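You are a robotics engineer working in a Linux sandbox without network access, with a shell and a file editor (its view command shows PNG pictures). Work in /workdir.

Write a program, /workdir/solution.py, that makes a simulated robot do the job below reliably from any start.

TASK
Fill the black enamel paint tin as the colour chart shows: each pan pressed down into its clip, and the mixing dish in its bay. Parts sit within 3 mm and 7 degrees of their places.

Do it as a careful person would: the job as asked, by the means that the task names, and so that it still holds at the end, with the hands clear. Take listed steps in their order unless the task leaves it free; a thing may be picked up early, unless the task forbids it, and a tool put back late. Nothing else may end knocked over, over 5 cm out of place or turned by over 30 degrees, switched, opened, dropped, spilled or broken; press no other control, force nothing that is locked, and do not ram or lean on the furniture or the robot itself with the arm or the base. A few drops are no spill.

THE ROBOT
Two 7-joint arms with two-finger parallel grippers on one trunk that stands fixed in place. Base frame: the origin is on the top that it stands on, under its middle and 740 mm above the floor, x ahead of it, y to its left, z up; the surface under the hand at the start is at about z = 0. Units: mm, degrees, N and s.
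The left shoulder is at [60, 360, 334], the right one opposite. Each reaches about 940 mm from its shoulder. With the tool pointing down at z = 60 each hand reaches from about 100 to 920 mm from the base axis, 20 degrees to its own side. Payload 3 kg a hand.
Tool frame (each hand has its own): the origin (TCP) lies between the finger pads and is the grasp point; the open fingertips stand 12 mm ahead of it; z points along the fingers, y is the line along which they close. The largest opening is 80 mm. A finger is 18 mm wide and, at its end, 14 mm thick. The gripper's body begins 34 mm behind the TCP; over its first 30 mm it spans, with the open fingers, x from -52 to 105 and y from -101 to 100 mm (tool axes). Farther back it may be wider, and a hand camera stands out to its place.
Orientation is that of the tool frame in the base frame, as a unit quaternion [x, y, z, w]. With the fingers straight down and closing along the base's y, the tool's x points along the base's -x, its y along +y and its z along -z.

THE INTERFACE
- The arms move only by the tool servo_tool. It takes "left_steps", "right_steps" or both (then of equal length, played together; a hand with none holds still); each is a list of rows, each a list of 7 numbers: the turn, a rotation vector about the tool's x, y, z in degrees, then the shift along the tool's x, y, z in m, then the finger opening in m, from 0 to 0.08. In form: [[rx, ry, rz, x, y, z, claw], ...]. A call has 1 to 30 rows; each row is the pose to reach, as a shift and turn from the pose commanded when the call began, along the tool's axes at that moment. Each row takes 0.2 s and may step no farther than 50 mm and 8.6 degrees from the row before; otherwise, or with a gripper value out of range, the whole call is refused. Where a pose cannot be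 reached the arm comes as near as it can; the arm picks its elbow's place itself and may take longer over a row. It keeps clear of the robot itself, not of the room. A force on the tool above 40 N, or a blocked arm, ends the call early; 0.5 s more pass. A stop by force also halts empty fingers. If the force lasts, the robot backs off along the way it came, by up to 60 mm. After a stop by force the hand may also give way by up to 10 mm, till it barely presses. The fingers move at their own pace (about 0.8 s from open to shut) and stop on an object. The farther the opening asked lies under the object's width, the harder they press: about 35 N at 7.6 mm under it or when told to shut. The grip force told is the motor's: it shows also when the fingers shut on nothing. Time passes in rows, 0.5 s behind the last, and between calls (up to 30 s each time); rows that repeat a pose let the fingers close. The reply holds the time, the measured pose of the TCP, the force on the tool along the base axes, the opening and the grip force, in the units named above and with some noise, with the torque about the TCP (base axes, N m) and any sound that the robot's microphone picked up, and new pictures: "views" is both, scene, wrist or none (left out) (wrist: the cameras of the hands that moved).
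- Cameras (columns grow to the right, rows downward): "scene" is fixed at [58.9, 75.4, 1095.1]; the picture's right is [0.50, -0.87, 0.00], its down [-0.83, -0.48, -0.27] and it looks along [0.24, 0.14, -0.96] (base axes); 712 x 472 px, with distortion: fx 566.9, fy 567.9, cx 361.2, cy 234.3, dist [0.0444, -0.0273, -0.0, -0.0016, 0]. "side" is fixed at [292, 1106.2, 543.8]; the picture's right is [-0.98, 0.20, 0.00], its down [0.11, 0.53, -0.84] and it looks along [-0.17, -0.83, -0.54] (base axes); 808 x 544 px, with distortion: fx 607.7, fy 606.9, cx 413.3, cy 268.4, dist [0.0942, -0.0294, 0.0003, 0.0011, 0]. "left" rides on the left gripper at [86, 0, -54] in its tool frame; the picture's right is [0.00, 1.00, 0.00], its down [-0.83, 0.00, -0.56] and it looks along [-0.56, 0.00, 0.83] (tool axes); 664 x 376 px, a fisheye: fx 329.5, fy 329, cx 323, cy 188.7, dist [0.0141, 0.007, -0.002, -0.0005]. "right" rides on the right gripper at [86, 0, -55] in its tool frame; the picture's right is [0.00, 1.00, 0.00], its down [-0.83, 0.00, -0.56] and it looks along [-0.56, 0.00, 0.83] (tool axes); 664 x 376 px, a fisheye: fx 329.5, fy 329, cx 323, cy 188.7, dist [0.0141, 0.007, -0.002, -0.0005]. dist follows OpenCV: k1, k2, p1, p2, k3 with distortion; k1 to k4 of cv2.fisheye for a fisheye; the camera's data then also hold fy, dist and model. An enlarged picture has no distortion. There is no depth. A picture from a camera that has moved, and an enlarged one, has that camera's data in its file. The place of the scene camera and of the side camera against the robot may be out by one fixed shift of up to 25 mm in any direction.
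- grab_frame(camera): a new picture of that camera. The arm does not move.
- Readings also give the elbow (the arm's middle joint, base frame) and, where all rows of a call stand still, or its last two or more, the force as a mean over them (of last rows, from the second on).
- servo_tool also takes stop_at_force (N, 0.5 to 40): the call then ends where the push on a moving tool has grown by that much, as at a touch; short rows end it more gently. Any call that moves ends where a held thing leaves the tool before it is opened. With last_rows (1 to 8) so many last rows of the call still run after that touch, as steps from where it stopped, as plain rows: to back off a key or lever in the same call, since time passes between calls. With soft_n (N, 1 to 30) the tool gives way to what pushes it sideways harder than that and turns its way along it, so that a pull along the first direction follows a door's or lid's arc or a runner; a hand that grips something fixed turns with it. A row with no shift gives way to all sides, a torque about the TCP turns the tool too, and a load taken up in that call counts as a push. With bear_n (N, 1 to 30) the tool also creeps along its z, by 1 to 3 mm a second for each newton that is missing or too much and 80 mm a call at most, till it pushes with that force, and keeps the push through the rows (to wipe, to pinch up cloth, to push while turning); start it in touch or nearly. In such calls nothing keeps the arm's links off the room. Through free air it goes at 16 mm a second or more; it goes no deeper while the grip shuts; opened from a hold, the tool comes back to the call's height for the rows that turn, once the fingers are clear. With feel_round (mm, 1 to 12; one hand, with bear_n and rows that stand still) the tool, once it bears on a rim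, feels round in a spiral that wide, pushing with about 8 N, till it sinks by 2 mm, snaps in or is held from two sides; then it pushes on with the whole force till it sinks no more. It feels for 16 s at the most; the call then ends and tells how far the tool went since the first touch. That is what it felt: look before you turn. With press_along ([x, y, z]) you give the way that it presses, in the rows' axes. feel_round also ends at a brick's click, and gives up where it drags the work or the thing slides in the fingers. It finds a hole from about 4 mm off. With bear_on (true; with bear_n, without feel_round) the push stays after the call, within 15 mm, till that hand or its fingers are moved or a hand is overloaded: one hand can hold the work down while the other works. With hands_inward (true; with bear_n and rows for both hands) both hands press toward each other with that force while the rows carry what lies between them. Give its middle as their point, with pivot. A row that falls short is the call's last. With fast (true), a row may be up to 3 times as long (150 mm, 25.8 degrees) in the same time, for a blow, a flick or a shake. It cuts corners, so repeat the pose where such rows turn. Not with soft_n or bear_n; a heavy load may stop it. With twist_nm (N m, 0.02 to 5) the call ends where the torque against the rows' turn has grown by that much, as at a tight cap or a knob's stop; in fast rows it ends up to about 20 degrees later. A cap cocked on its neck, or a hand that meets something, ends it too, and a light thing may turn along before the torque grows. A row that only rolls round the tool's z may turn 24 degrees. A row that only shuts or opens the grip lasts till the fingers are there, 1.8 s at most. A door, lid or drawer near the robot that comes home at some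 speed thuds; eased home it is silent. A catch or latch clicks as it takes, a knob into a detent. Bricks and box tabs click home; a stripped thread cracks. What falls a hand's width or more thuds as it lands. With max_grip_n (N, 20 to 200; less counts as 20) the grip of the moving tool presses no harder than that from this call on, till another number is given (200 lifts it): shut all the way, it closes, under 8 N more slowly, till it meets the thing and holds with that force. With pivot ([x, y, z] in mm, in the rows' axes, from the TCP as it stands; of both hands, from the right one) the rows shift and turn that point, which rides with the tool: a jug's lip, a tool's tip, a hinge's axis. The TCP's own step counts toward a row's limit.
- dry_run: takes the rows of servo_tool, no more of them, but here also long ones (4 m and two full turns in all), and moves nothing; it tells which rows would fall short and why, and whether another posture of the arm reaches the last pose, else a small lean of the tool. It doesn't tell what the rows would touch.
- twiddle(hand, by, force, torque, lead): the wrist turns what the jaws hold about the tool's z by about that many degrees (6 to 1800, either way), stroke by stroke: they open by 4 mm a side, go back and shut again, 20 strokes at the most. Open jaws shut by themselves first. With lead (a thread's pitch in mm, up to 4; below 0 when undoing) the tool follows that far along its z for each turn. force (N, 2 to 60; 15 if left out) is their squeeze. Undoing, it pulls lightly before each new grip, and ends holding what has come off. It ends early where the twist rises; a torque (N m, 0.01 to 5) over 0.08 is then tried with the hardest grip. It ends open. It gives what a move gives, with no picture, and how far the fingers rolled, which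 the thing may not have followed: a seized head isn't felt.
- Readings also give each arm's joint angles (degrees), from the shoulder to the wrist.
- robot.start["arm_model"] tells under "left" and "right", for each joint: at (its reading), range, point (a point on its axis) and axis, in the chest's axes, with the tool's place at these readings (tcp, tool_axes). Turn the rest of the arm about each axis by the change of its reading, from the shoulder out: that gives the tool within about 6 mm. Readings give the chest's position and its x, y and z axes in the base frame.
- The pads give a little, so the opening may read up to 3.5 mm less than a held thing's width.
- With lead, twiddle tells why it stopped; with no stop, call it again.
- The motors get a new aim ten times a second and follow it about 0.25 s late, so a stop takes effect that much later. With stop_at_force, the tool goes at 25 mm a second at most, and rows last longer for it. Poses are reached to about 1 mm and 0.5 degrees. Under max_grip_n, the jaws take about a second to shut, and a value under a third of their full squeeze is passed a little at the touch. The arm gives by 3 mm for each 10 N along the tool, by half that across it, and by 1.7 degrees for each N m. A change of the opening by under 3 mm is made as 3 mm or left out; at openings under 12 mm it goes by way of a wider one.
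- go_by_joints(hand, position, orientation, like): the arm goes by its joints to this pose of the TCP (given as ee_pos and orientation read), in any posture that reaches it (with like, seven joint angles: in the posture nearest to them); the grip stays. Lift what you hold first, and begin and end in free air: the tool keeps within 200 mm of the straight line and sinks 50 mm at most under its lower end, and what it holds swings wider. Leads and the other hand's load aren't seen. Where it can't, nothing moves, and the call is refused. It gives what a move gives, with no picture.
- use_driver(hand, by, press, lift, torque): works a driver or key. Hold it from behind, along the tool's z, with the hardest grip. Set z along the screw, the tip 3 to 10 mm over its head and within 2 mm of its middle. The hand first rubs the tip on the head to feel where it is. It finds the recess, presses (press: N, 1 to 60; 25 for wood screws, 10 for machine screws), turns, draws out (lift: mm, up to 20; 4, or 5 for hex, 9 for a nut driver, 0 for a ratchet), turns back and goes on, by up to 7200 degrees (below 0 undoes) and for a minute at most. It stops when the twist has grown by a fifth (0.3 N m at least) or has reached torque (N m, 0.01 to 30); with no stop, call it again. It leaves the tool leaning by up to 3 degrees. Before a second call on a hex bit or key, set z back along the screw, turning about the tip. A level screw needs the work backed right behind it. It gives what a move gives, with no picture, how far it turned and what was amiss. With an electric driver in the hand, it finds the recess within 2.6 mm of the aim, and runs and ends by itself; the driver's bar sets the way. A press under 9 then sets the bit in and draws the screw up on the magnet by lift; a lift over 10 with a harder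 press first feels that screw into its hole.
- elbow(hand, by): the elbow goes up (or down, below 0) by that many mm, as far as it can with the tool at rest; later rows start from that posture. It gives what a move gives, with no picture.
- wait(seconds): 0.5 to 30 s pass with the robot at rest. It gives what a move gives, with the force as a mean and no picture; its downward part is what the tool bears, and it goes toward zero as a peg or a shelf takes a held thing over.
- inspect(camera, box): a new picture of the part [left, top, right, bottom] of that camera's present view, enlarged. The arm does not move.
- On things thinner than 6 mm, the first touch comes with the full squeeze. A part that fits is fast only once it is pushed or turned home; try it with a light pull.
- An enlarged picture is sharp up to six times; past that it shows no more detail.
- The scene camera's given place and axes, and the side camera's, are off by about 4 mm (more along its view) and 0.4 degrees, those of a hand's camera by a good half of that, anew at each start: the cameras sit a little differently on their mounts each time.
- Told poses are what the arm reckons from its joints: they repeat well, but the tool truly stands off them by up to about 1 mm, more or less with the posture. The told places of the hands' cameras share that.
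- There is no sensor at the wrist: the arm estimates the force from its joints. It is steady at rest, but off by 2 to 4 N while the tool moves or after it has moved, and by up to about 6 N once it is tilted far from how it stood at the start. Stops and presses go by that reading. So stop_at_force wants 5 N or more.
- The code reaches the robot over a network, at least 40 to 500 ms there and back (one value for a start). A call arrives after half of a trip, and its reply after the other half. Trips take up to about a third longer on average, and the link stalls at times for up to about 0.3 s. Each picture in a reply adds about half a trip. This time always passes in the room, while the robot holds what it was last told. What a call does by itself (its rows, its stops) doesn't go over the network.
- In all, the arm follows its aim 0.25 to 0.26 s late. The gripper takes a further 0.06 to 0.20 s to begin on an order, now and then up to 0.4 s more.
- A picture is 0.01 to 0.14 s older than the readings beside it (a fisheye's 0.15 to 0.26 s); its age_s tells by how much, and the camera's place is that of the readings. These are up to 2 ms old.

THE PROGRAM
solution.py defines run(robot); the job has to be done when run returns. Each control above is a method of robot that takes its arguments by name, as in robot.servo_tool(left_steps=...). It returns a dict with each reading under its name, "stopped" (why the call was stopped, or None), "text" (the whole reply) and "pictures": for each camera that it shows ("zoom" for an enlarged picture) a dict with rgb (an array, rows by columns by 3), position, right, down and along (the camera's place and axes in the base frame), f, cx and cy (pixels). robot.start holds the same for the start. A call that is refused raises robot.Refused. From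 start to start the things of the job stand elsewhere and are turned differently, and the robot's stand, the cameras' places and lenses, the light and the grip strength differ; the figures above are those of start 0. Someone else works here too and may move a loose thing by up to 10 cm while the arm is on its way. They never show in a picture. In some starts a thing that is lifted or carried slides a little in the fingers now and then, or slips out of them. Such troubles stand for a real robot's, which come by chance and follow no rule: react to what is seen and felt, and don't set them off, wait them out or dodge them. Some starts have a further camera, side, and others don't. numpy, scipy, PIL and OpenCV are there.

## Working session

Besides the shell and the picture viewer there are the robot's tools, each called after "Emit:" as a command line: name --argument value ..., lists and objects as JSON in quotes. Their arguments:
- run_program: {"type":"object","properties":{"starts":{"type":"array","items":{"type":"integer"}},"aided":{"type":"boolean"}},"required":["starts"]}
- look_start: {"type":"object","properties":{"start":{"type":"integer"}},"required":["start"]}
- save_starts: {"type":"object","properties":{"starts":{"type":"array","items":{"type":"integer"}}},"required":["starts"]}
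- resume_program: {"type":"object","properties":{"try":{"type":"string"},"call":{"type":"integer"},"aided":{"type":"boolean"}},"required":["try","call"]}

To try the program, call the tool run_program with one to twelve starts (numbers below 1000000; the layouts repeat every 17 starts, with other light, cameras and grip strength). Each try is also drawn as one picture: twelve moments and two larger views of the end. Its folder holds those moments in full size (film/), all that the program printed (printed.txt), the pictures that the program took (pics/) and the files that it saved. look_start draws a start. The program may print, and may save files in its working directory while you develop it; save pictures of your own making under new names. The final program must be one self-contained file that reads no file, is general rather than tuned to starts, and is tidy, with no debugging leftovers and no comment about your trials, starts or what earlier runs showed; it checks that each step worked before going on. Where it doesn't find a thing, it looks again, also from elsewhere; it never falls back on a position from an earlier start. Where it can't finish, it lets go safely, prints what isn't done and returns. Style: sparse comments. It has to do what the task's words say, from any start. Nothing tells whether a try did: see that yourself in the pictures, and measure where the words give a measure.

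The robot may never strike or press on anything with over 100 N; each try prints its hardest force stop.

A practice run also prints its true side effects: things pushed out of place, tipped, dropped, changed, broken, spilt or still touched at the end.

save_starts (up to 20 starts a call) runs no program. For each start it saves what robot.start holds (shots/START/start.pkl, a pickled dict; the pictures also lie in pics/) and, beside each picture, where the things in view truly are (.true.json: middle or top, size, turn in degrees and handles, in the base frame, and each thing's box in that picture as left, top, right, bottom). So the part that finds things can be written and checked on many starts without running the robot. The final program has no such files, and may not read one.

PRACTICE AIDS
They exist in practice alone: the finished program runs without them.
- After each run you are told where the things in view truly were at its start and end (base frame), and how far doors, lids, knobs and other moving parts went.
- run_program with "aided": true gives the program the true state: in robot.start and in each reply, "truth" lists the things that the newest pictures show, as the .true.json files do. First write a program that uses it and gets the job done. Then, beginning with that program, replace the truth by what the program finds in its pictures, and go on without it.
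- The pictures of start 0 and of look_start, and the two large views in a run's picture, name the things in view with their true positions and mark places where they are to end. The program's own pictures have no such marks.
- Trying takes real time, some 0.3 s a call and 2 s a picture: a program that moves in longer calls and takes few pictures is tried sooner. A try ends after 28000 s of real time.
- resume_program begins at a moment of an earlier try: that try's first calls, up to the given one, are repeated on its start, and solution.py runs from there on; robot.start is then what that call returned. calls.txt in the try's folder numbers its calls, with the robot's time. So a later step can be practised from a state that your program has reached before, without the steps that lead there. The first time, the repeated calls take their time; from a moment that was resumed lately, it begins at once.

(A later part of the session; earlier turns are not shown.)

Emit:
run_program --starts '[0,1,4,5,6,7,8,9]'

```text
start 0: the program ran to its end; ended at 224 s after 165 calls; force stops 0; side effects: none; picture: runs/022_start0/film.png
truly, at the start (base frame, mm): black enamel paint tin middle [301.0, 264.0, 11.0], turned -97.0 degrees; lemon watercolour pan middle [371.0, 437.0, 6.0], turned -129.0 degrees; orange watercolour pan middle [387.0, 541.0, 6.0], turned 117.0 degrees; scarlet watercolour pan middle [348.0, 63.0, 12.0], turned -91.0 degrees; rose watercolour pan middle [382.0, 592.0, 6.0], turned -86.0 degrees; violet watercolour pan middle [226.0, -80.0, 12.0], turned -26.0 degrees; cobalt watercolour pan middle [174.0, -173.0, 6.0], turned -64.0 degrees; sky watercolour pan middle [448.0, 95.0, 6.0], turned -129.0 degrees; teal watercolour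 pan middle [108.0, 605.0, 6.0], turned -154.0 degrees; lime watercolour pan middle [236.0, 562.0, 12.0], turned -33.0 degrees; forest watercolour pan middle [537.0, -60.0, 6.0], turned -81.0 degrees; ochre watercolour pan middle [258.0, 679.0, 6.0], turned 36.0 degrees; sienna watercolour pan middle [422.0, 441.0, 6.0], turned -78.0 degrees; maroon watercolour pan middle [83.0, -21.0, 6.0], turned -144.0 degrees; grey watercolour pan middle [229.0, 507.0, 12.0], turned -160.0 degrees; black watercolour pan middle [270.0, -196.0, 6.0], turned -174.0 degrees
truly, at the end (base frame, mm): black enamel paint tin middle [301.0, 264.0, 11.0], turned -97.0 degrees; lemon watercolour pan middle [371.0, 437.0, 6.0], turned -129.0 degrees; orange watercolour pan middle [382.0, 555.0, 6.0], turned 117.0 degrees; scarlet watercolour pan middle [348.0, 70.0, 12.0], turned -90.0 degrees; rose watercolour pan middle [382.0, 592.0, 6.0], turned -86.0 degrees; violet watercolour pan middle [247.0, -31.0, 12.0], turned -27.0 degrees; cobalt watercolour pan middle [174.0, -173.0, 6.0], turned -64.0 degrees; sky watercolour pan middle [448.0, 95.0, 6.0], turned -129.0 degrees; teal watercolour pan middle [143.0, 574.0, 6.0], turned -153.0 degrees; lime watercolour pan middle [236.0, 562.0, 12.0], turned -33.0 degrees; forest watercolour pan middle [526.0, -51.0, 6.0], turned -94.0 degrees; ochre watercolour pan middle [258.0, 679.0, 6.0], turned 36.0 degrees; sienna watercolour pan middle [422.0, 441.0, 6.0], turned -78.0 degrees; maroon watercolour pan middle [83.0, -21.0, 6.0], turned -144.0 degrees; grey watercolour pan middle [229.0, 507.0, 12.0], turned -160.0 degrees; black watercolour pan middle [270.0, -196.0, 6.0], turned -174.0 degrees

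start 1: the program ran to its end; ended at 288 s after 187 calls; force stops 0; side effects: none; picture: runs/022_start1/film.png
truly, at the start (base frame, mm): black enamel paint tin middle [310.0, 163.0, 11.0], turned -87.0 degrees; lemon watercolour pan middle [239.0, 487.0, 12.0], turned 144.0 degrees; orange watercolour pan middle [325.0, 447.0, 6.0], turned -82.0 degrees; scarlet watercolour pan middle [324.0, -33.0, 12.0], turned 146.0 degrees; rose watercolour pan middle [387.0, 419.0, 6.0], turned 94.0 degrees; violet watercolour pan middle [338.0, -261.0, 6.0], turned -116.0 degrees; cobalt watercolour pan middle [260.0, -268.0, 6.0], turned 32.0 degrees; sky watercolour pan middle [538.0, -36.0, 6.0], turned -130.0 degrees; teal watercolour pan middle [359.0, 569.0, 6.0], turned -137.0 degrees; lime watercolour pan middle [177.0, 396.0, 12.0], turned -26.0 degrees; forest watercolour pan middle [232.0, -128.0, 12.0], turned 17.0 degrees; ochre watercolour pan middle [236.0, 435.0, 12.0], turned -61.0 degrees; sienna watercolour pan middle [335.0, 403.0, 6.0], turned 79.0 degrees; maroon watercolour pan middle [122.0, 54.0, 6.0], turned -56.0 degrees; grey watercolour pan middle [196.0, 240.0, 6.0], turned -109.0 degrees; black watercolour pan middle [158.0, -205.0, 6.0], turned -12.0 degrees
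truly, at the end (base frame, mm):

start 4: the program ran to its end; ended at 304 s after 210 calls; force stops 0; side effects: none; picture: runs/022_start4/film.png
truly, at the start (base frame, mm): black enamel paint tin middle [363.0, 17.0, 11.0], turned 7.0 degrees; lemon watercolour pan middle [477.0, 325.0, 6.0], turned 1.0 degrees; orange watercolour pan middle [110.0, 222.0, 6.0], turned -52.0 degrees; scarlet watercolour pan middle [310.0, -278.0, 12.0], turned 83.0 degrees; rose watercolour pan middle [397.0, 467.0, 6.0], turned 24.0 degrees; violet watercolour pan middle [369.0, -392.0, 6.0], turned 174.0 degrees; cobalt watercolour pan middle [243.0, -180.0, 12.0], turned -93.0 degrees; sky watercolour pan middle [469.0, -130.0, 6.0], turned -107.0 degrees; teal watercolour pan middle [317.0, 238.0, 12.0], turned -179.0 degrees; lime watercolour pan middle [264.0, 344.0, 12.0], turned -45.0 degrees; forest watercolour pan middle [178.0, -153.0, 6.0], turned 6.0 degrees; ochre watercolour pan middle [423.0, 312.0, 6.0], turned -150.0 degrees; sienna watercolour pan middle [410.0, 387.0, 6.0], turned -40.0 degrees; maroon watercolour pan middle [319.0, -229.0, 12.0], turned 17.0 degrees; grey watercolour pan middle [250.0, 492.0, 6.0], turned 81.0 degrees; black watercolour pan middle [147.0, 145.0, 6.0], turned -111.0 degrees
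truly, at the end (base frame, mm): black enamel paint tin middle [363.0, 17.0, 11.0], turned 7.0 degrees; lemon watercolour pan middle [432.0, 275.0, 10.0], turned 43.0 degrees; orange watercolour pan middle [147.0, 181.0, 6.0], turned -81.0 degrees; scarlet watercolour pan middle [215.0, -372.0, 6.0], turned -166.0 degrees; rose watercolour pan middle [397.0, 467.0, 6.0], turned 24.0 degrees; violet watercolour pan middle [369.0, -392.0, 6.0], turned 174.0 degrees; cobalt watercolour pan middle [243.0, -180.0, 12.0], turned -93.0 degrees; sky watercolour pan middle [437.0, -85.0, 6.0], turned -89.0 degrees; teal watercolour pan middle [381.0, 127.0, 19.0], turned 156.0 degrees; lime watercolour pan middle [272.0, 224.0, 14.0], turned 179.0 degrees; forest watercolour pan middle [178.0, -153.0, 6.0], turned 6.0 degrees; ochre watercolour pan middle [422.0, 314.0, 6.0], turned -152.0 degrees; sienna watercolour pan middle [410.0, 387.0, 6.0], turned -40.0 degrees; maroon watercolour pan middle [319.0, -229.0, 12.0], turned 17.0 degrees; grey watercolour pan middle [252.0, 503.0, 6.0], turned 81.0 degrees; black watercolour pan middle [147.0, 145.0, 6.0], turned -111.0 degrees

start 5: the program crashed; ended at 218 s after 174 calls; force stops 0; side effects: pt sienna is still touched; picture: runs/022_start5/film.png
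truly, at the start (base frame, mm): black enamel paint tin middle [307.0, 157.0, 11.0], turned -85.0 degrees; lemon watercolour pan middle [460.0, 550.0, 6.0], turned 39.0 degrees; orange watercolour pan middle [169.0, 29.0, 6.0], turned 165.0 degrees; scarlet watercolour pan middle [25.0, -151.0, 6.0], turned -169.0 degrees; rose watercolour pan middle [404.0, 591.0, 6.0], turned 164.0 degrees; violet watercolour pan middle [297.0, -129.0, 12.0], turned 177.0 degrees; cobalt watercolour pan middle [288.0, -29.0, 12.0], turned 144.0 degrees; sky watercolour pan middle [221.0, -271.0, 6.0], turned -91.0 degrees; teal watercolour pan middle [180.0, 543.0, 6.0], turned -143.0 degrees; lime watercolour pan middle [435.0, 368.0, 6.0], turned 114.0 degrees; forest watercolour pan middle [467.0, -22.0, 6.0], turned 158.0 degrees; ochre watercolour pan middle [447.0, 425.0, 6.0], turned 40.0 degrees; sienna watercolour pan middle [329.0, 353.0, 12.0], turned 160.0 degrees; maroon watercolour pan middle [475.0, -232.0, 6.0], turned -44.0 degrees; grey watercolour pan middle [185.0, 314.0, 6.0], turned 167.0 degrees; black watercolour pan middle [177.0, -226.0, 6.0], turned -78.0 degrees
truly, at the end (base frame, mm): 
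Traceback (most recent call last):
  File "solution.py", line 1793, in run
    job.pick(hand, part, picks)
    ~~~~~~~~^^^^^^^^^^^^^^^^^^^
  File "solution.py", line 1499, in pick
    self.bench.loose.remove(part)
    ~~~~~~~~~~~~~~~~~~~~~~~^^^^^^
ValueError: list.remove(x): x not in list

start 6: the program crashed; ended at 154 s after 118 calls; force stops 0; side effects: pt violet is still touched; picture: runs/022_start6/film.png
truly, at the start (base frame, mm): black enamel paint tin middle [300.0, 202.0, 11.0], turned 165.0 degrees; lemon watercolour pan middle [406.0, 564.0, 6.0], turned 149.0 degrees; orange watercolour pan middle [419.0, 501.0, 6.0], turned 90.0 degrees; scarlet watercolour pan middle [283.0, -100.0, 12.0], turned 1.0 degrees; rose watercolour pan middle [339.0, 548.0, 6.0], turned -84.0 degrees; violet watercolour pan middle [252.0, -155.0, 12.0], turned 35.0 degrees; cobalt watercolour pan middle [362.0, -269.0, 6.0], turned -171.0 degrees; sky watercolour pan middle [158.0, -244.0, 6.0], turned -176.0 degrees; teal watercolour pan middle [249.0, 563.0, 6.0], turned 5.0 degrees; lime watercolour pan middle [121.0, 519.0, 6.0], turned 52.0 degrees; forest watercolour pan middle [181.0, -101.0, 6.0], turned 177.0 degrees; ochre watercolour pan middle [290.0, 500.0, 12.0], turned -165.0 degrees; sienna watercolour pan middle [419.0, 387.0, 6.0], turned -124.0 degrees; maroon watercolour pan middle [95.0, -145.0, 6.0], turned -156.0 degrees; grey watercolour pan middle [477.0, 303.0, 6.0], turned 20.0 degrees; black watercolour pan middle [467.0, 58.0, 6.0], turned 66.0 degrees
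truly, at the end (base frame, mm): 
Traceback (most recent call last):
  File "solution.py", line 1793, in run
    job.pick(hand, part, picks)
    ~~~~~~~~^^^^^^^^^^^^^^^^^^^
  File "solution.py", line 1499, in pick
    self.bench.loose.remove(part)
    ~~~~~~~~~~~~~~~~~~~~~~~^^^^^^
ValueError: list.remove(x): x not in list

start 7: the program crashed; ended at 236 s after 178 calls; force stops 0; side effects: pt white is still touched; picture: runs/022_start7/film.png
truly, at the start (base frame, mm): black enamel paint tin middle [214.0, -2.0, 11.0], turned 9.0 degrees; lemon watercolour pan middle [368.0, 274.0, 6.0], turned 128.0 degrees; orange watercolour pan middle [240.0, 410.0, 12.0], turned -83.0 degrees; scarlet watercolour pan middle [436.0, -52.0, 6.0], turned 173.0 degrees; rose watercolour pan middle [296.0, 286.0, 12.0], turned -118.0 degrees; violet watercolour pan middle [425.0, 10.0, 6.0], turned -39.0 degrees; cobalt watercolour pan middle [269.0, -127.0, 12.0], turned 122.0 degrees; sky watercolour pan middle [46.0, -152.0, 6.0], turned 24.0 degrees; teal watercolour pan middle [368.0, 375.0, 6.0], turned 72.0 degrees; lime watercolour pan middle [354.0, 199.0, 6.0], turned 86.0 degrees; forest watercolour pan middle [400.0, -334.0, 6.0], turned -7.0 degrees; ochre watercolour pan middle [390.0, 87.0, 6.0], turned 145.0 degrees; sienna watercolour pan middle [383.0, 148.0, 6.0], turned 90.0 degrees; maroon watercolour pan middle [172.0, -119.0, 6.0], turned -91.0 degrees; grey watercolour pan middle [296.0, 382.0, 12.0], turned -159.0 degrees; black watercolour pan middle [381.0, -184.0, 12.0], turned -113.0 degrees
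truly, at the end (base frame, mm): black enamel paint tin middle [214.0, -2.0, 11.0], turned 9.0 degrees; lemon watercolour pan middle [325.0, 215.0, 6.0], turned 128.0 degrees; orange watercolour pan middle [240.0, 410.0, 12.0], turned -83.0 degrees; scarlet watercolour pan middle [304.0, -26.0, 16.0], turned -65.0 degrees; rose watercolour pan middle [296.0, 286.0, 12.0], turned -118.0 degrees; violet watercolour pan middle [425.0, 10.0, 6.0], turned -39.0 degrees; cobalt watercolour pan middle [269.0, -127.0, 12.0], turned 122.0 degrees; sky watercolour pan middle [57.0, -144.0, 6.0], turned 23.0 degrees; teal watercolour pan middle [368.0, 375.0, 6.0], turned 72.0 degrees; lime watercolour pan middle [354.0, 199.0, 6.0], turned 86.0 degrees; forest watercolour pan middle [400.0, -334.0, 6.0], turned -7.0 degrees; ochre watercolour pan middle [390.0, 87.0, 6.0], turned 145.0 degrees; sienna watercolour pan middle [383.0, 148.0, 6.0], turned 90.0 degrees; maroon watercolour pan middle [172.0, -119.0, 6.0], turned -91.0 degrees; grey watercolour pan middle [296.0, 382.0, 12.0], turned -159.0 degrees; black watercolour pan middle [281.0, -71.0, 6.0], turned -117.0 degrees
Traceback (most recent call last):
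  File "solution.py", line 1793, in run
    job.pick(hand, part, picks)
    ~~~~~~~~^^^^^^^^^^^^^^^^^^^
  File "solution.py", line 1499, in pick
    self.bench.loose.remove(part)
    ~~~~~~~~~~~~~~~~~~~~~~~^^^^^^
ValueError: list.remove(x): x not in list

start 8: the program ran to its end; ended at 236 s after 168 calls; force stops 0; side effects: none; picture: runs/022_start8/film.png
truly, at the start (base frame, mm): black enamel paint tin middle [270.0, 160.0, 11.0], turned -90.0 degrees; lemon watercolour pan middle [307.0, 476.0, 12.0], turned 116.0 degrees; orange watercolour pan middle [406.0, 407.0, 6.0], turned -41.0 degrees; scarlet watercolour pan middle [273.0, -153.0, 12.0], turned 125.0 degrees; rose watercolour pan middle [180.0, 508.0, 6.0], turned -121.0 degrees; violet watercolour pan middle [428.0, -256.0, 6.0], turned -67.0 degrees; cobalt watercolour pan middle [168.0, -232.0, 6.0], turned 180.0 degrees; sky watercolour pan middle [116.0, 0.0, 6.0], turned 132.0 degrees; teal watercolour pan middle [378.0, 461.0, 6.0], turned -166.0 degrees; lime watercolour pan middle [380.0, 552.0, 6.0], turned 11.0 degrees; forest watercolour pan middle [375.0, -108.0, 12.0], turned -167.0 degrees; ochre watercolour pan middle [74.0, 212.0, 6.0], turned -126.0 degrees; sienna watercolour pan middle [254.0, 576.0, 6.0], turned 26.0 degrees; maroon watercolour pan middle [136.0, 88.0, 6.0], turned 179.0 degrees; grey watercolour pan middle [405.0, 332.0, 6.0], turned -144.0 degrees; black watercolour pan middle [306.0, -94.0, 12.0], turned -41.0 degrees
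truly, at the end (base frame, mm): black enamel paint tin middle [270.0, 160.0, 11.0], turned -90.0 degrees; lemon watercolour pan middle [307.0, 476.0, 12.0], turned 116.0 degrees; orange watercolour pan middle [406.0, 407.0, 6.0], turned -41.0 degrees; scarlet watercolour pan middle [285.0, -67.0, 12.0], turned 125.0 degrees; rose watercolour pan middle [180.0, 508.0, 6.0], turned -121.0 degrees; violet watercolour pan middle [389.0, -56.0, 12.0], turned 171.0 degrees; cobalt watercolour pan middle [182.0, -207.0, 6.0], turned 152.0 degrees; sky watercolour pan middle [148.0, -10.0, 6.0], turned 176.0 degrees; teal watercolour pan middle [362.0, 368.0, 6.0], turned -166.0 degrees; lime watercolour pan middle [380.0, 552.0, 6.0], turned 11.0 degrees; forest watercolour pan middle [375.0, -108.0, 12.0], turned -167.0 degrees; ochre watercolour pan middle [74.0, 212.0, 6.0], turned -126.0 degrees; sienna watercolour pan middle [254.0, 576.0, 6.0], turned 26.0 degrees; maroon watercolour pan middle [136.0, 88.0, 6.0], turned 179.0 degrees; grey watercolour pan middle [405.0, 332.0, 6.0], turned -144.0 degrees; black watercolour pan middle [306.0, -94.0, 12.0], turned -41.0 degrees

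start 9: the program ran to its end; ended at 225 s after 173 calls; force stops 0; side effects: none; picture: runs/022_start9/film.png
truly, at the start (base frame, mm): black enamel paint tin middle [310.0, 264.0, 11.0], turned -91.0 degrees; lemon watercolour pan middle [294.0, 507.0, 12.0], turned 6.0 degrees; orange watercolour pan middle [270.0, 679.0, 6.0], turned 164.0 degrees; scarlet watercolour pan middle [229.0, 29.0, 12.0], turned 82.0 degrees; rose watercolour pan middle [191.0, 218.0, 6.0], turned -121.0 degrees; violet watercolour pan middle [100.0, 106.0, 6.0], turned 95.0 degrees; cobalt watercolour pan middle [315.0, -1.0, 12.0], turned -153.0 degrees; sky watercolour pan middle [93.0, 8.0, 6.0], turned 28.0 degrees; teal watercolour pan middle [380.0, 515.0, 6.0], turned -33.0 degrees; lime watercolour pan middle [376.0, 447.0, 6.0], turned 13.0 degrees; forest watercolour pan middle [473.0, 66.0, 6.0], turned 28.0 degrees; ochre watercolour pan middle [481.0, 658.0, 6.0], turned -85.0 degrees; sienna watercolour pan middle [211.0, 522.0, 12.0], turned -15.0 degrees; maroon watercolour pan middle [400.0, -25.0, 12.0], turned 56.0 degrees; grey watercolour pan middle [298.0, 598.0, 12.0], turned 16.0 degrees; black watercolour pan middle [230.0, -24.0, 12.0], turned 169.0 degrees
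truly, at the end (base frame, mm): black enamel paint tin middle [310.0, 264.0, 11.0], turned -91.0 degrees; lemon watercolour pan middle [326.0, 427.0, 6.0], turned 10.0 degrees; orange watercolour pan middle [270.0, 679.0, 6.0], turned 164.0 degrees; scarlet watercolour pan middle [269.0, -40.0, 12.0], turned -149.0 degrees; rose watercolour pan middle [191.0, 218.0, 6.0], turned -121.0 degrees; violet watercolour pan middle [100.0, 106.0, 6.0], turned 95.0 degrees; cobalt watercolour pan middle [315.0, -1.0, 12.0], turned -153.0 degrees; sky watercolour pan middle [93.0, 8.0, 6.0], turned 28.0 degrees; teal watercolour pan middle [380.0, 515.0, 6.0], turned -33.0 degrees; lime watercolour pan middle [376.0, 447.0, 6.0], turned 13.0 degrees; forest watercolour pan middle [461.0, 74.0, 6.0], turned 32.0 degrees; ochre watercolour pan middle [474.0, 642.0, 6.0], turned -81.0 degrees; sienna watercolour pan middle [211.0, 522.0, 12.0], turned -15.0 degrees; maroon watercolour pan middle [400.0, -25.0, 12.0], turned 56.0 degrees; grey watercolour pan middle [298.0, 598.0, 12.0], turned 16.0 degrees; black watercolour pan middle [230.0, -24.0, 12.0], turned 169.0 degrees
```

```bash
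cd /workdir && cat src/70_bench.py src/45_clutter.py
```

```text
# ---------------------------------------------------------------- what lies where

SPOTS = {'right': [(490, 60), (490, -170), (400, -400), (230, -400), (290, -170), (90, -170), (100, 40), (80, 190),
                   (290, 60)],
         'left': [(80, 530), (80, 740), (290, 740), (490, 740), (490, 520), (290, 520), (290, 290), (490, 290)]}


class Bench:
    """Keeps track of the tin, the chart and the loose parts."""

    def __init__(self, robot):
        chest = np.array(robot.start['chest position'])
        self.room = Room({name: Arm(name, robot.start['arm_model'][name], chest) for name in SPOTS})
        self.hands = {name: Hand(robot, self.room, name) for name in SPOTS}
        self.hand = self.hands['right']
        self.clutter = Clutter()
        self.tin = self.chart = None
        self.looks = 0
        self.loose, self.filled, self.wholes, self.area = [], set(), [], []

    def use(self, hand):
        self.hand = hand
        if not self.hands[self.room.mate(hand.arm).name].park():
            raise Trouble('the idle arm could not make way')
        return hand

    def place(self, index):
        return Pose(self.tin(PLACES[index]), self.tin.R)

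    def fill(self, index, part):
        self.filled.add(index)
        self.loose.remove(part)
        self.refresh()

    def refresh(self):
        """Tells the planner where the things are now."""
        solids = self.room.solids
        for key in [key for key in solids if isinstance(key, Part)]:
            del solids[key]
        solids.update({part: [part.pose.solid(part.size, margin=0.5)] for part in self.loose})
        if self.tin:
            for key, v, floor in (('tin', 0, 14.2), ('lid', 125, 3)):
                solids[key] = [self.tin.solid((263, 124, floor), (0, v, 0), rounding=8)]
                for side in (-1, 1):
                    solids[key] += [self.tin.solid((260, 3.5, 21.5), (0, v + 60.5 * side, 0)),
                                    self.tin.solid((3.5, 121, 21.5), (130 * side, v, 0))]
            solids['tin'] += self.seated()
        if self.chart:
            ridge = self.chart[0]([0, 297, 0])
            back = Pose(ridge, turn('z', yaw_of(self.chart[0].R)) @ turn('x', -59.5))
            solids['chart'] = [Solid(self.chart[0]([0, 146, 0]), (420, 302, 3), self.chart[0].R, margin=3),
                               Solid(back([0, 148.5, 0]), (420, 297, 3), back.R, margin=8)]

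    def view_spot(self, hand, spot, size=320, **options):
        """A whole and an enlarged picture from above a spot."""
        spot = np.array([*spot[:2], 10.0])
        if not hand.face(spot, **options):
            log('no view', spot)
            return []
        return [hand.picture(), hand.close_up(spot, (size, size), turn('z', yaw_of(hand.tool.R)))]

    def read_chart(self, hand, y):
        if hand.face(np.array([560, y, 120.0]), (430,), (40, 50), (-15, 0, 15)):
            found = find_chart(hand.picture())
            log('chart', found and (found[0].centre.round(), round(found[2], 2)))
            if found and (not self.chart or found[2] > self.chart[2]):
                self.chart = found

    def aside(self, spot, distance):
        """A place near a spot, in another direction each time."""
        self.looks += 1
        return np.r_[spot[:2], 0] + turn('z', 137 * self.looks)[:, 0] * distance

    def survey(self, scatter):
        """Looks over the whole bench with both hands, staying high above what is not yet known."""
        self.room.solids['unseen'] = [Solid((500, 0, 80), (1200, 3000, 160)), Solid((750, 0, 145), (500, 3000, 290))]
        for hand in self.hands.values():
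            if hand.aim.centre[2] < 365:
                hand.glide(Pose(np.array([min(hand.aim.centre[0], 440), hand.aim.centre[1], 370]), hand.aim.R), 40)
        views = []
        for name, y in (('right', 30), ('left', 330)):
            hand = self.use(self.hands[name])
            own = [view for spot in SPOTS[name] for view in self.view_spot(hand, self.aside(spot, scatter))]
            hand.calibrate(own)
            views += own
            self.read_chart(hand, y + scatter)
        for y in (180, 480, -120, 260, 100):
            if not self.chart or self.chart[2] < 0.6:
                self.read_chart(self.use(self.hands['left' if y > 100 else 'right']), y + scatter)
        self.study(views)

    def study(self, views):
        wholes, zooms = views[::2], views[1::2]
        self.wholes += wholes
        self.track_tin(views)
        self.loose = []
        for view in zooms:
            self.clutter.add_rims(view)
            self.take_in(view, view.slide(view.origin + view.axes[:, 2], 10), 420)
        self.area += [part.pose.centre for part in self.loose]
        self.area += list(self.tin(PLACES)) if self.tin else []
        self.map_clutter()

    def track_tin(self, views):
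        """Takes the tin's pose from pairs of pictures, if they clearly show it elsewhere than known."""
        score, tin = find_tin(views[::2])
        log('find tin', round(score, 2), tin and tin.centre.round(1))
        if score < 0.35:
            return
        tin, met = TIN.settle(views, Pose(tin.centre * [1, 1, 0], tin.R), 3, 1.5)
        if self.tin:
            old = TIN.settle(views, self.tin, 3, 1.5)[1]
            log('   old', len(old), old.mean().round(2), 'new', len(met), met.mean().round(2))
            if len(old) < 40 or met.mean() < old.mean() + 0.12:
                return
        log('TIN', tin.centre.round(1), round(yaw_of(tin.R), 1))
        self.tin = tin

    def is_inside(self, spots, margin=0.0):
        """Whether places lie amid the things seen, and so on the bench."""
        sides = ConvexHull(np.array(self.area)[:, :2], qhull_options='QJ').equations
        return (spots[..., :2] @ sides[:, :2].T + sides[:, 2]).max(-1) < margin

    def map_clutter(self):
        self.refresh()
        if self.chart and self.tin:
            solids = self.room.solids
            solids.pop('unseen', None)
            flat = [solid for key in solids.keys() - {'chart'} for solid in solids[key] if max(solid.half) < 200]
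            self.clutter.carve(self.wholes, flat, solids['chart'])
            self.clutter.update()
            self.room.clutter = self.clutter

    def take_in(self, view, spot, size, afresh=False):
        """Adds the parts that a picture shows; afresh, it also drops those that it should show and doesn't."""
        found = find_pans(view, spot, size) + find_dish(view, spot, size)
        for part in filter(self.in_tin, found):
            top = part.size[2] * UP
            part.pose = Pose(view.slide(part.pose(top), 22) - top, part.pose.R)
        found = [part for part in found if not any(self.is_at(part, index, 7) for index in self.filled)]
        for old in self.loose[:]:
            same = [new for new in found
                    if new.size is old.size and norm(new.pose.centre - old.pose.centre) < 0.47 * old.size[1]]
            if same and not afresh and old.blur < same[0].blur:
                found.remove(same[0])
            elif same or (afresh and np.abs(old.pose.centre - spot)[:2].max() < size / 2 - 20
                          and view.sees(sheet(old.pose(12 * UP), old.size[:2] + 12, 4, old.pose.R)).all()
                          and not self.measure(view, old, 3)):
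                self.loose.remove(old)
        self.loose += found
        self.refresh()

    def seated(self):
        return [self.place(index).solid(DISH_SIZE if index == BAY else PAN_SIZE + [1, 1, 0]) for index in self.filled]

    def measure(self, view, part, shift):
        """Fits a part anew near where it is known to lie; tells whether it is there."""
        others, pose = [other.pose.solid(other.size) for other in self.loose if other is not part], part.pose
        for spread, yaw, height, finest in ((shift, 8, 0, 3), (3, 3, 5, 0.8), (1.5, 2, 4, 0.1)):
            pose, met = part.shape.settle([view], pose, spread, yaw, height, others, finest)
        log('sight', part.pose.centre.round(1), pose.centre.round(2), round(yaw_of(pose.R), 1), len(met), met.mean().round(2))
        if len(met) < 0.55 * len(part.shape.sign) or met.mean() < (0.42 if part.colour is None else 0.55):
            return False
        in_tin = (PLACES[BAY, 2], 12, 20) if part.colour is None else (PLATE + 0.5, 10.5, 12.5, 20)
        level = min(in_tin if self.in_tin(part) else (0, TRAY), key=lambda level: abs(level - pose.centre[2] - 0.5))
        if abs(level - pose.centre[2]) < 2.5 or self.in_tin(part):
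            top = part.size[2] * UP
            pose = Pose(view.slide(pose(top), level + top[2]) - top, pose.R)
            pose, _ = part.shape.settle([view], pose, 1, 1, 0, others, 0.1)
        part.pose, part.blur = pose, blur_at(view, pose)
        return True

    def sight(self, hand, part):
        """Measures a part from close by, and its neighbours with it."""
        view = hand.close_up(part.pose(12 * UP), part.size[:2] + 50, part.pose.R)
        if not self.measure(view, part, 7):
            raise Trouble('the part is not where it was')
        for other in self.loose:
            if other is not part and norm(other.pose.centre - part.pose.centre) < 60:
                self.measure(view, other, 4)
        self.refresh()

    def sight_tin(self, hand, index):
        view = hand.close_up(self.place(index).centre, (100, 130), self.tin.R)
        covers = self.seated() + [(hand.tool @ hand.held).solid(hand.part.size + 2)]
        tin, met = TIN.settle([view], self.tin, 4, 1.5, 0, covers, 0.1)
        log('tin', tin.centre.round(2), round(yaw_of(tin.R), 2), len(met), met.mean().round(2))
        moved = norm(tin(PLACES[index]) - self.tin(PLACES[index])) > 4.8 or norm(tin.R[:, 0] - self.tin.R[:, 0]) > 0.03
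        if fits := len(met) > 5 and met.mean() > 0.36:
            self.tin = tin
            self.refresh()
        if moved or not fits:
            raise Trouble('the tin is not where it was')

    def look_about(self, spot, hand=None):
        """Looks anew at the things round a spot; gives the enlarged picture."""
        first = hand or self.hand
        for hand in sorted(self.hands.values(), key=lambda hand: hand is not first):
            if views := self.view_spot(self.use(hand), self.aside(spot, 20), 300, distances=(300, 360, 420)):
                self.track_tin(views)
                self.take_in(views[1], spot, 300, afresh=True)
                return views[1]
            if hand.part:
                break
        return None

    def lacking(self):
        return len(self.wanted()) + len(self.filled) < len(PLACES)

    def search(self, near):
        """Looks over the bench, from a place outward, till no part is lacking."""
        spots = [(norm(near[:2] - spot), spot, name) for name in SPOTS for spot in SPOTS[name]]
        for _, spot, name in sorted(spots):
            if self.lacking():
                self.look_about(self.aside(spot, 50), self.hands[name])
        self.map_clutter()

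    def check(self):
        """Looks at the filled tin and gives the places where the right part is not seen."""
        faults = set(self.filled)
        for _ in range(3):
            view = faults and self.look_about(self.tin.centre)
            if view:
                faults &= self.faults(view)
        return faults

    def faults(self, view):
        tin = TIN.settle([view], self.tin, 4, 1.5, 0, self.seated())[0]
        seats = {index: Pose(tin(PLACES[index]), tin.R) for index in sorted(self.filled)}
        pans = [index for index in seats if index != BAY and view.sees(seats[index](PAN.middle)).all()]
        faults = set(seats)
        if pans:
            paints = [paint_of(view, PAN.settle([view], seats[index], 1.5, 2)[0]) for index in pans]
            gaps = colour_gaps(paints, self.chart[1][pans])
            log('check', gaps.diagonal().round(2), (gaps.argmin(1) == np.arange(len(pans))).all())
            faults -= {pans[i] for i, j in zip(*linear_sum_assignment(gaps ** 2)) if i == j and gaps[i, j] < 0.25}
        if BAY in seats:
            dish, met = DISH.settle([view], seats[BAY], 3, 3)
            log('check dish', seats[BAY].local(dish.centre).round(1), len(met), met.mean().round(2))
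            if len(met) > 20 and met.mean() > 0.45 and norm(dish.centre - seats[BAY].centre) < 3:
                faults.remove(BAY)
        return faults

    def in_tin(self, part):
        return bool(self.tin) and (np.abs(self.tin.local(part.pose.centre)[:2]) < (131, 62)).all()

    def is_at(self, part, index, slack):
        """Whether this is the part for a place and lies there."""
        place = self.place(index)
        if (part.colour is None) != (index == BAY) or norm(place.local(part.pose.centre)[:2]) > slack:
            return False
        straight = abs(wrap(yaw_of(part.pose.R) - yaw_of(place.R), 180)) < 3 * slack
        return straight and (index == BAY or colour_gaps([part.colour], self.chart[1][[index]])[0, 0] < 0.27)

    def wanted(self):
        """The loose parts by their places in the tin."""
        pans = [part for part in self.loose if part.colour is not None]
        empty = [index for index in range(BAY) if index not in self.filled]
        parts = {BAY: part for part in self.loose if part.colour is None and BAY not in self.filled}
        if pans and empty:
            gaps = colour_gaps([pan.colour for pan in pans], self.chart[1][empty]).clip(max=0.3) ** 2
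            pairs = linear_sum_assignment(gaps + [[0.01 * self.in_tin(pan)] for pan in pans])
            parts.update({empty[j]: pans[i] for i, j in zip(*pairs) if gaps[i, j] < 0.2 ** 2})
        return dict(sorted(parts.items()))


def disc(radius):
    return cv2.getStructuringElement(cv2.MORPH_ELLIPSE, (2 * radius + 1,) * 2)


class Clutter:
    """A height map of all else on the bench: the trays' rims, and what the pictures have not shown to be free."""
    CELL, RIM = 2.0, 10.5
    HEIGHTS = np.array([RIM, 44, 56, 68, 80, 92, 104, 128, 164, 200, 248, 296])

    def __init__(self):
        self.ground = sheet(np.array([300, 200, self.RIM - 1]), (1000, 1800), self.CELL)
        self.rims, self.known = np.zeros(self.ground.shape[:2], bool), np.zeros(self.ground.shape[:2], np.uint8)
        self.rim_view, self.tops = np.zeros((2, *self.rims.shape))

    def cells(self, points):
        at = np.round((points[..., :2] - self.ground[0, 0, :2]) / self.CELL).astype(int)
        return at[..., 1].clip(0, self.rims.shape[0] - 1), at[..., 0].clip(0, self.rims.shape[1] - 1)

    def add_rims(self, view):
        """Rims are narrow strips of wood colour."""
        sight = view.origin - self.ground
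        quality = view.sees(self.ground) * (sight[..., 2] / norm(sight)) ** 2 / norm(sight)
        colour = view.sample(self.ground, cv2.GaussianBlur(view.rgb, (0, 0), 1)).astype(np.float32) + 12
        warmth = np.log(colour[..., 0] / colour[..., 2])
        strip = (cv2.morphologyEx(warmth, cv2.MORPH_TOPHAT, disc(3)) > 0.2) & (quality > 0)
        strip &= warmth > np.log(np.median((view.rgb[..., 0] + 12.0) / (view.rgb[..., 2] + 12.0))) + 0.2
        pieces, _ = ndimage.label(strip, np.ones((3, 3)))
        better = quality > 0.9 * self.rim_view
        self.rims[better] = ((np.bincount(pieces.ravel()) > 22)[pieces] & strip)[better]
        self.rim_view = np.maximum(self.rim_view, quality)

    def carve(self, views, flat, tall):
        """Keeps the space that is unseen, or is seen mostly against edges other than known things' and wood's own."""
        for solid in flat + tall:
            corners = solid.centre + np.array(list(product((-1, 1), repeat=3))) * solid.half @ solid.R.T
            cv2.fillConvexPoly(self.known, cv2.convexHull(np.int32(self.cells(corners)[::-1]).T.copy()), 1)
        known = cv2.dilate(self.known | self.rims, disc(8)) > 0
        voxels = (self.ground[::3, ::3][~known[::3, ::3]] + np.arange(26, 290, 12)[:, None, None] * UP).reshape(-1, 3)
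        on_stand = (voxels[:, 0] < 25) & (np.abs(voxels[:, 1]) < 470)
        voxels = voxels[(voxels[:, 2] < np.where(voxels[:, 0] > 500, 290, 130)) & ~on_stand]
        plain, edged, explained, unseen = votes = np.zeros((4, len(voxels)), int)
        for view in views:
            image = cv2.GaussianBlur(view.rgb.astype(np.float32), (0, 0), 1.3)
            slope = np.sqrt((cv2.Scharr(image, -1, 1, 0) ** 2 + cv2.Scharr(image, -1, 0, 1) ** 2).mean(2)) / 32
            slope *= ndimage.minimum_filter(np.log((image[..., 0] + 12) / (image[..., 2] + 12)), 5) < 0.25
            behind = known | ndimage.binary_dilation(
                np.any([solid.blocks(view.origin, self.ground) for solid in tall], 0), iterations=8)
            edge = (view.sample(self.ground, slope) > 0.016 * view.level) & ~behind
            edge = cv2.morphologyEx(cv2.dilate(np.uint8(edge), disc(2)), cv2.MORPH_CLOSE, disc(5))
            fields, _ = ndimage.label(1 - edge)
            kind = np.where(behind, 2, edge | (np.bincount(fields.ravel()) < 5000)[fields])
            kind[~view.sees(self.ground) | (norm(self.ground - view.origin) > 2 * view.origin[2])] = 3
            kind[[0, -1]] = kind[:, [0, -1]] = 3
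            index = np.flatnonzero(voxels[:, 2] < view.origin[2] - 20)
            votes[kind[self.cells(view.slide(voxels[index], self.RIM))], index] += 1
        taken = voxels[(edged > 3 * plain) & (edged >= explained) | (plain + explained == 0)]
        tops, feet = np.zeros((2, *known.shape))
        np.maximum.at(tops, self.cells(taken), taken[:, 2] + 6)
        feet[self.cells(taken[taken[:, 2] < 55])] = 1
        feet = cv2.morphologyEx(cv2.dilate(feet, np.ones((3, 3))), cv2.MORPH_OPEN, disc(3))
        self.tops = cv2.dilate(tops, np.ones((3, 3))) * cv2.dilate(feet, disc(15))

    def update(self):
        layers = [self.rims] + [self.tops > below for below in self.HEIGHTS[:-1]]
        self.gaps = np.stack([cv2.distanceTransform(1 - np.uint8(layer), cv2.DIST_L2, 5) for layer in layers], -1)
        self.gaps = np.minimum(self.gaps, 500) * self.CELL - self.CELL / 2

    def distance(self, points):
        flat, above = self.gaps[self.cells(points)], points[..., 2:] - self.HEIGHTS
        return (np.hypot(flat.clip(0), above.clip(0)) + np.maximum(flat, above).clip(max=0)).min(-1)
```

```bash
cd /workdir && for s in 0 1 4 5 6 7 8 9; do echo "-- $s"; grep -E "^(DROP|AFTER|TROUBLE|picture)" runs/022_start$s/log.txt | awk '/^picture/{p=$2; next} {print p": "$0}' | cut -c1-110 | paste - - | cut -c1-170; done
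```

```text
-- 0
38: DROP 1 [381. 554.  60.] [366. 480.  60.] 15	40: AFTER 1 [382. 554.   0.]
42: DROP 2 [348.  48.  96.] [344. 123.  96.] 25	44: AFTER 2 [348.  70.   6.]
46: DROP 4 [248. -43.  66.] [266.  30.  66.] 15	48: AFTER 4 [246. -32.   6.]
50: DROP 7 [141. 584.  57.] [173. 517.  57.] 25	52: AFTER 7 [143. 575.   0.]
54: DROP 9 [536. -55.  62.] [497.   9.  62.] 25	56: AFTER 9 [526. -51.   0.]
58: DROP 15 [118. 136.  57.] [183. 172.  57.] 25	60: AFTER 15 [132. 155.   0.]
-- 1
38: DROP 1 [321. 467.  57.] [325. 392.  57.] 15	40: AFTER 1 [330. 461.   0.]
42: DROP 2 [332.  78.  68.] [332. 153.  68.] 25	44: AFTER 2 [277.  68.  10.]
45: TROUBLE the part is not where it was	49: DROP 4 [ 336. -265.   62.] [ 336. -190.   62.] 25
51: AFTER 4 [ 332. -261.    0.]	53: DROP 6 [437.  48.  92.] [381.  97.  92.] 15
55: AFTER 6 [419.  53.   0.]	56: TROUBLE the part is not where it was
59: TROUBLE the part is not where it was	62: TROUBLE there is no room for the fingers
66: DROP 14 [ 199. -140.  127.] [222. -68. 127.] 15	68: AFTER 14 False
-- 4
38: DROP 0 [456. 293.  62.] [410. 234.  62.] 25	40: AFTER 0 False
42: DROP 1 [147. 178. 132.] [196. 121. 132.] 25	44: AFTER 1 [147. 181.   0.]
46: DROP 2 [ 310. -249.  136.] [ 306. -174.  136.] 15	48: AFTER 2 False
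49: TROUBLE the part is not where it was	53: DROP 6 [435. -84.  55.] [408. -14.  55.] 25
55: AFTER 6 [437. -85.   0.]	57: DROP 7 [368. 140.  68.] [397.  71.  68.] 25
59: AFTER 7 [381. 126.   0.]	61: DROP 8 [270. 193.  93.] [265. 118.  93.] 25
63: AFTER 8 [272. 225.   6.]	64: TROUBLE the part is not where it was
67: TROUBLE the part is not where it was	70: TROUBLE the part is not where it was
74: DROP 13 [253. 503.  62.] [253. 503.  62.] 25	76: AFTER 13 [252. 502.   0.]
-- 5
38: DROP 0 [455. 545.  62.] [423. 478.  62.] 25	40: AFTER 0 [454. 539.   0.]
42: DROP 1 [248. 131. 132.] [290. 193. 132.] 25	44: AFTER 1 False
45: TROUBLE the part is not where it was	48: TROUBLE the part is not where it was
52: DROP 7 [209. 515. 127.] [232. 443. 127.] 15	54: AFTER 7 False
56: DROP 8 [402. 334.  90.] [336. 298.  90.] 15	58: AFTER 8 False
60: DROP 9 [461. -19.  92.] [417.  42.  92.] 15	62: AFTER 9 [467. -23.   0.]
63: TROUBLE the part is not where it was	
-- 6
38: DROP 0 [413. 526.  62.] [410. 451.  62.] 15	40: AFTER 0 [363. 573.   0.]
41: TROUBLE the part is not where it was	45: DROP 2 [300. -58. 138.] [318.  15. 138.] 25
47: AFTER 2 False	48: TROUBLE the part is not where it was
-- 7
38: DROP 0 [330. 219.  60.] [275. 167.  60.] 25	40: AFTER 0 [325. 214.   0.]
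42: DROP 2 [345. -32.  61.] [272. -15.  61.] 25	44: AFTER 2 False
45: TROUBLE the part is not where it was	48: TROUBLE the part is not where it was
52: DROP 6 [  56. -147.  132.] [110. -94. 132.] 15	54: AFTER 6 [  58. -144.    0.]
55: TROUBLE the part is not where it was	58: TROUBLE the part is not where it was
61: TROUBLE the part is not where it was	64: TROUBLE the part is not where it was
68: DROP 14 [294. -79.  68.] [244. -23.  68.] 25	70: AFTER 14 [280. -72.   0.]
-- 8
38: DROP 2 [285. -76.  66.] [287.  -1.  66.] 15	40: AFTER 2 [286. -67.   6.]
42: DROP 4 [ 385. -117.  132.] [364. -46. 132.] 25	44: AFTER 4 [389. -57.   6.]
46: DROP 5 [ 180. -233.   62.] [ 201. -161.   62.] 25	48: AFTER 5 [ 182. -206.    0.]
50: DROP 6 [137.  -2.  60.] [193.  47.  60.] 25	52: AFTER 6 [148.  -9.   0.]
54: DROP 7 [361. 364.  62.] [342. 292.  62.] 15	56: AFTER 7 [362. 368.   0.]
57: TROUBLE the part is not where it was	60: TROUBLE the part is not where it was
63: TROUBLE the part is not where it was	
-- 9
38: DROP 0 [326. 430.  93.] [336. 356.  93.] 25	40: AFTER 0 [325. 428.   0.]
42: DROP 2 [262. 119.  96.] [287. 190.  96.] 15	44: AFTER 2 False
45: TROUBLE the part is not where it was	48: TROUBLE the part is not where it was
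51: TROUBLE the part is not where it was	54: TROUBLE the part is not where it was
58: DROP 9 [459.  76.  62.] [418. 139.  62.] 15	60: AFTER 9 [460.  74.   0.]
62: DROP 10 [477. 645.  62.] [438. 581.  62.] 15	64: AFTER 10 [473. 641.   0.]
65: TROUBLE the part is not where it was	68: TROUBLE the part is not where it was
```

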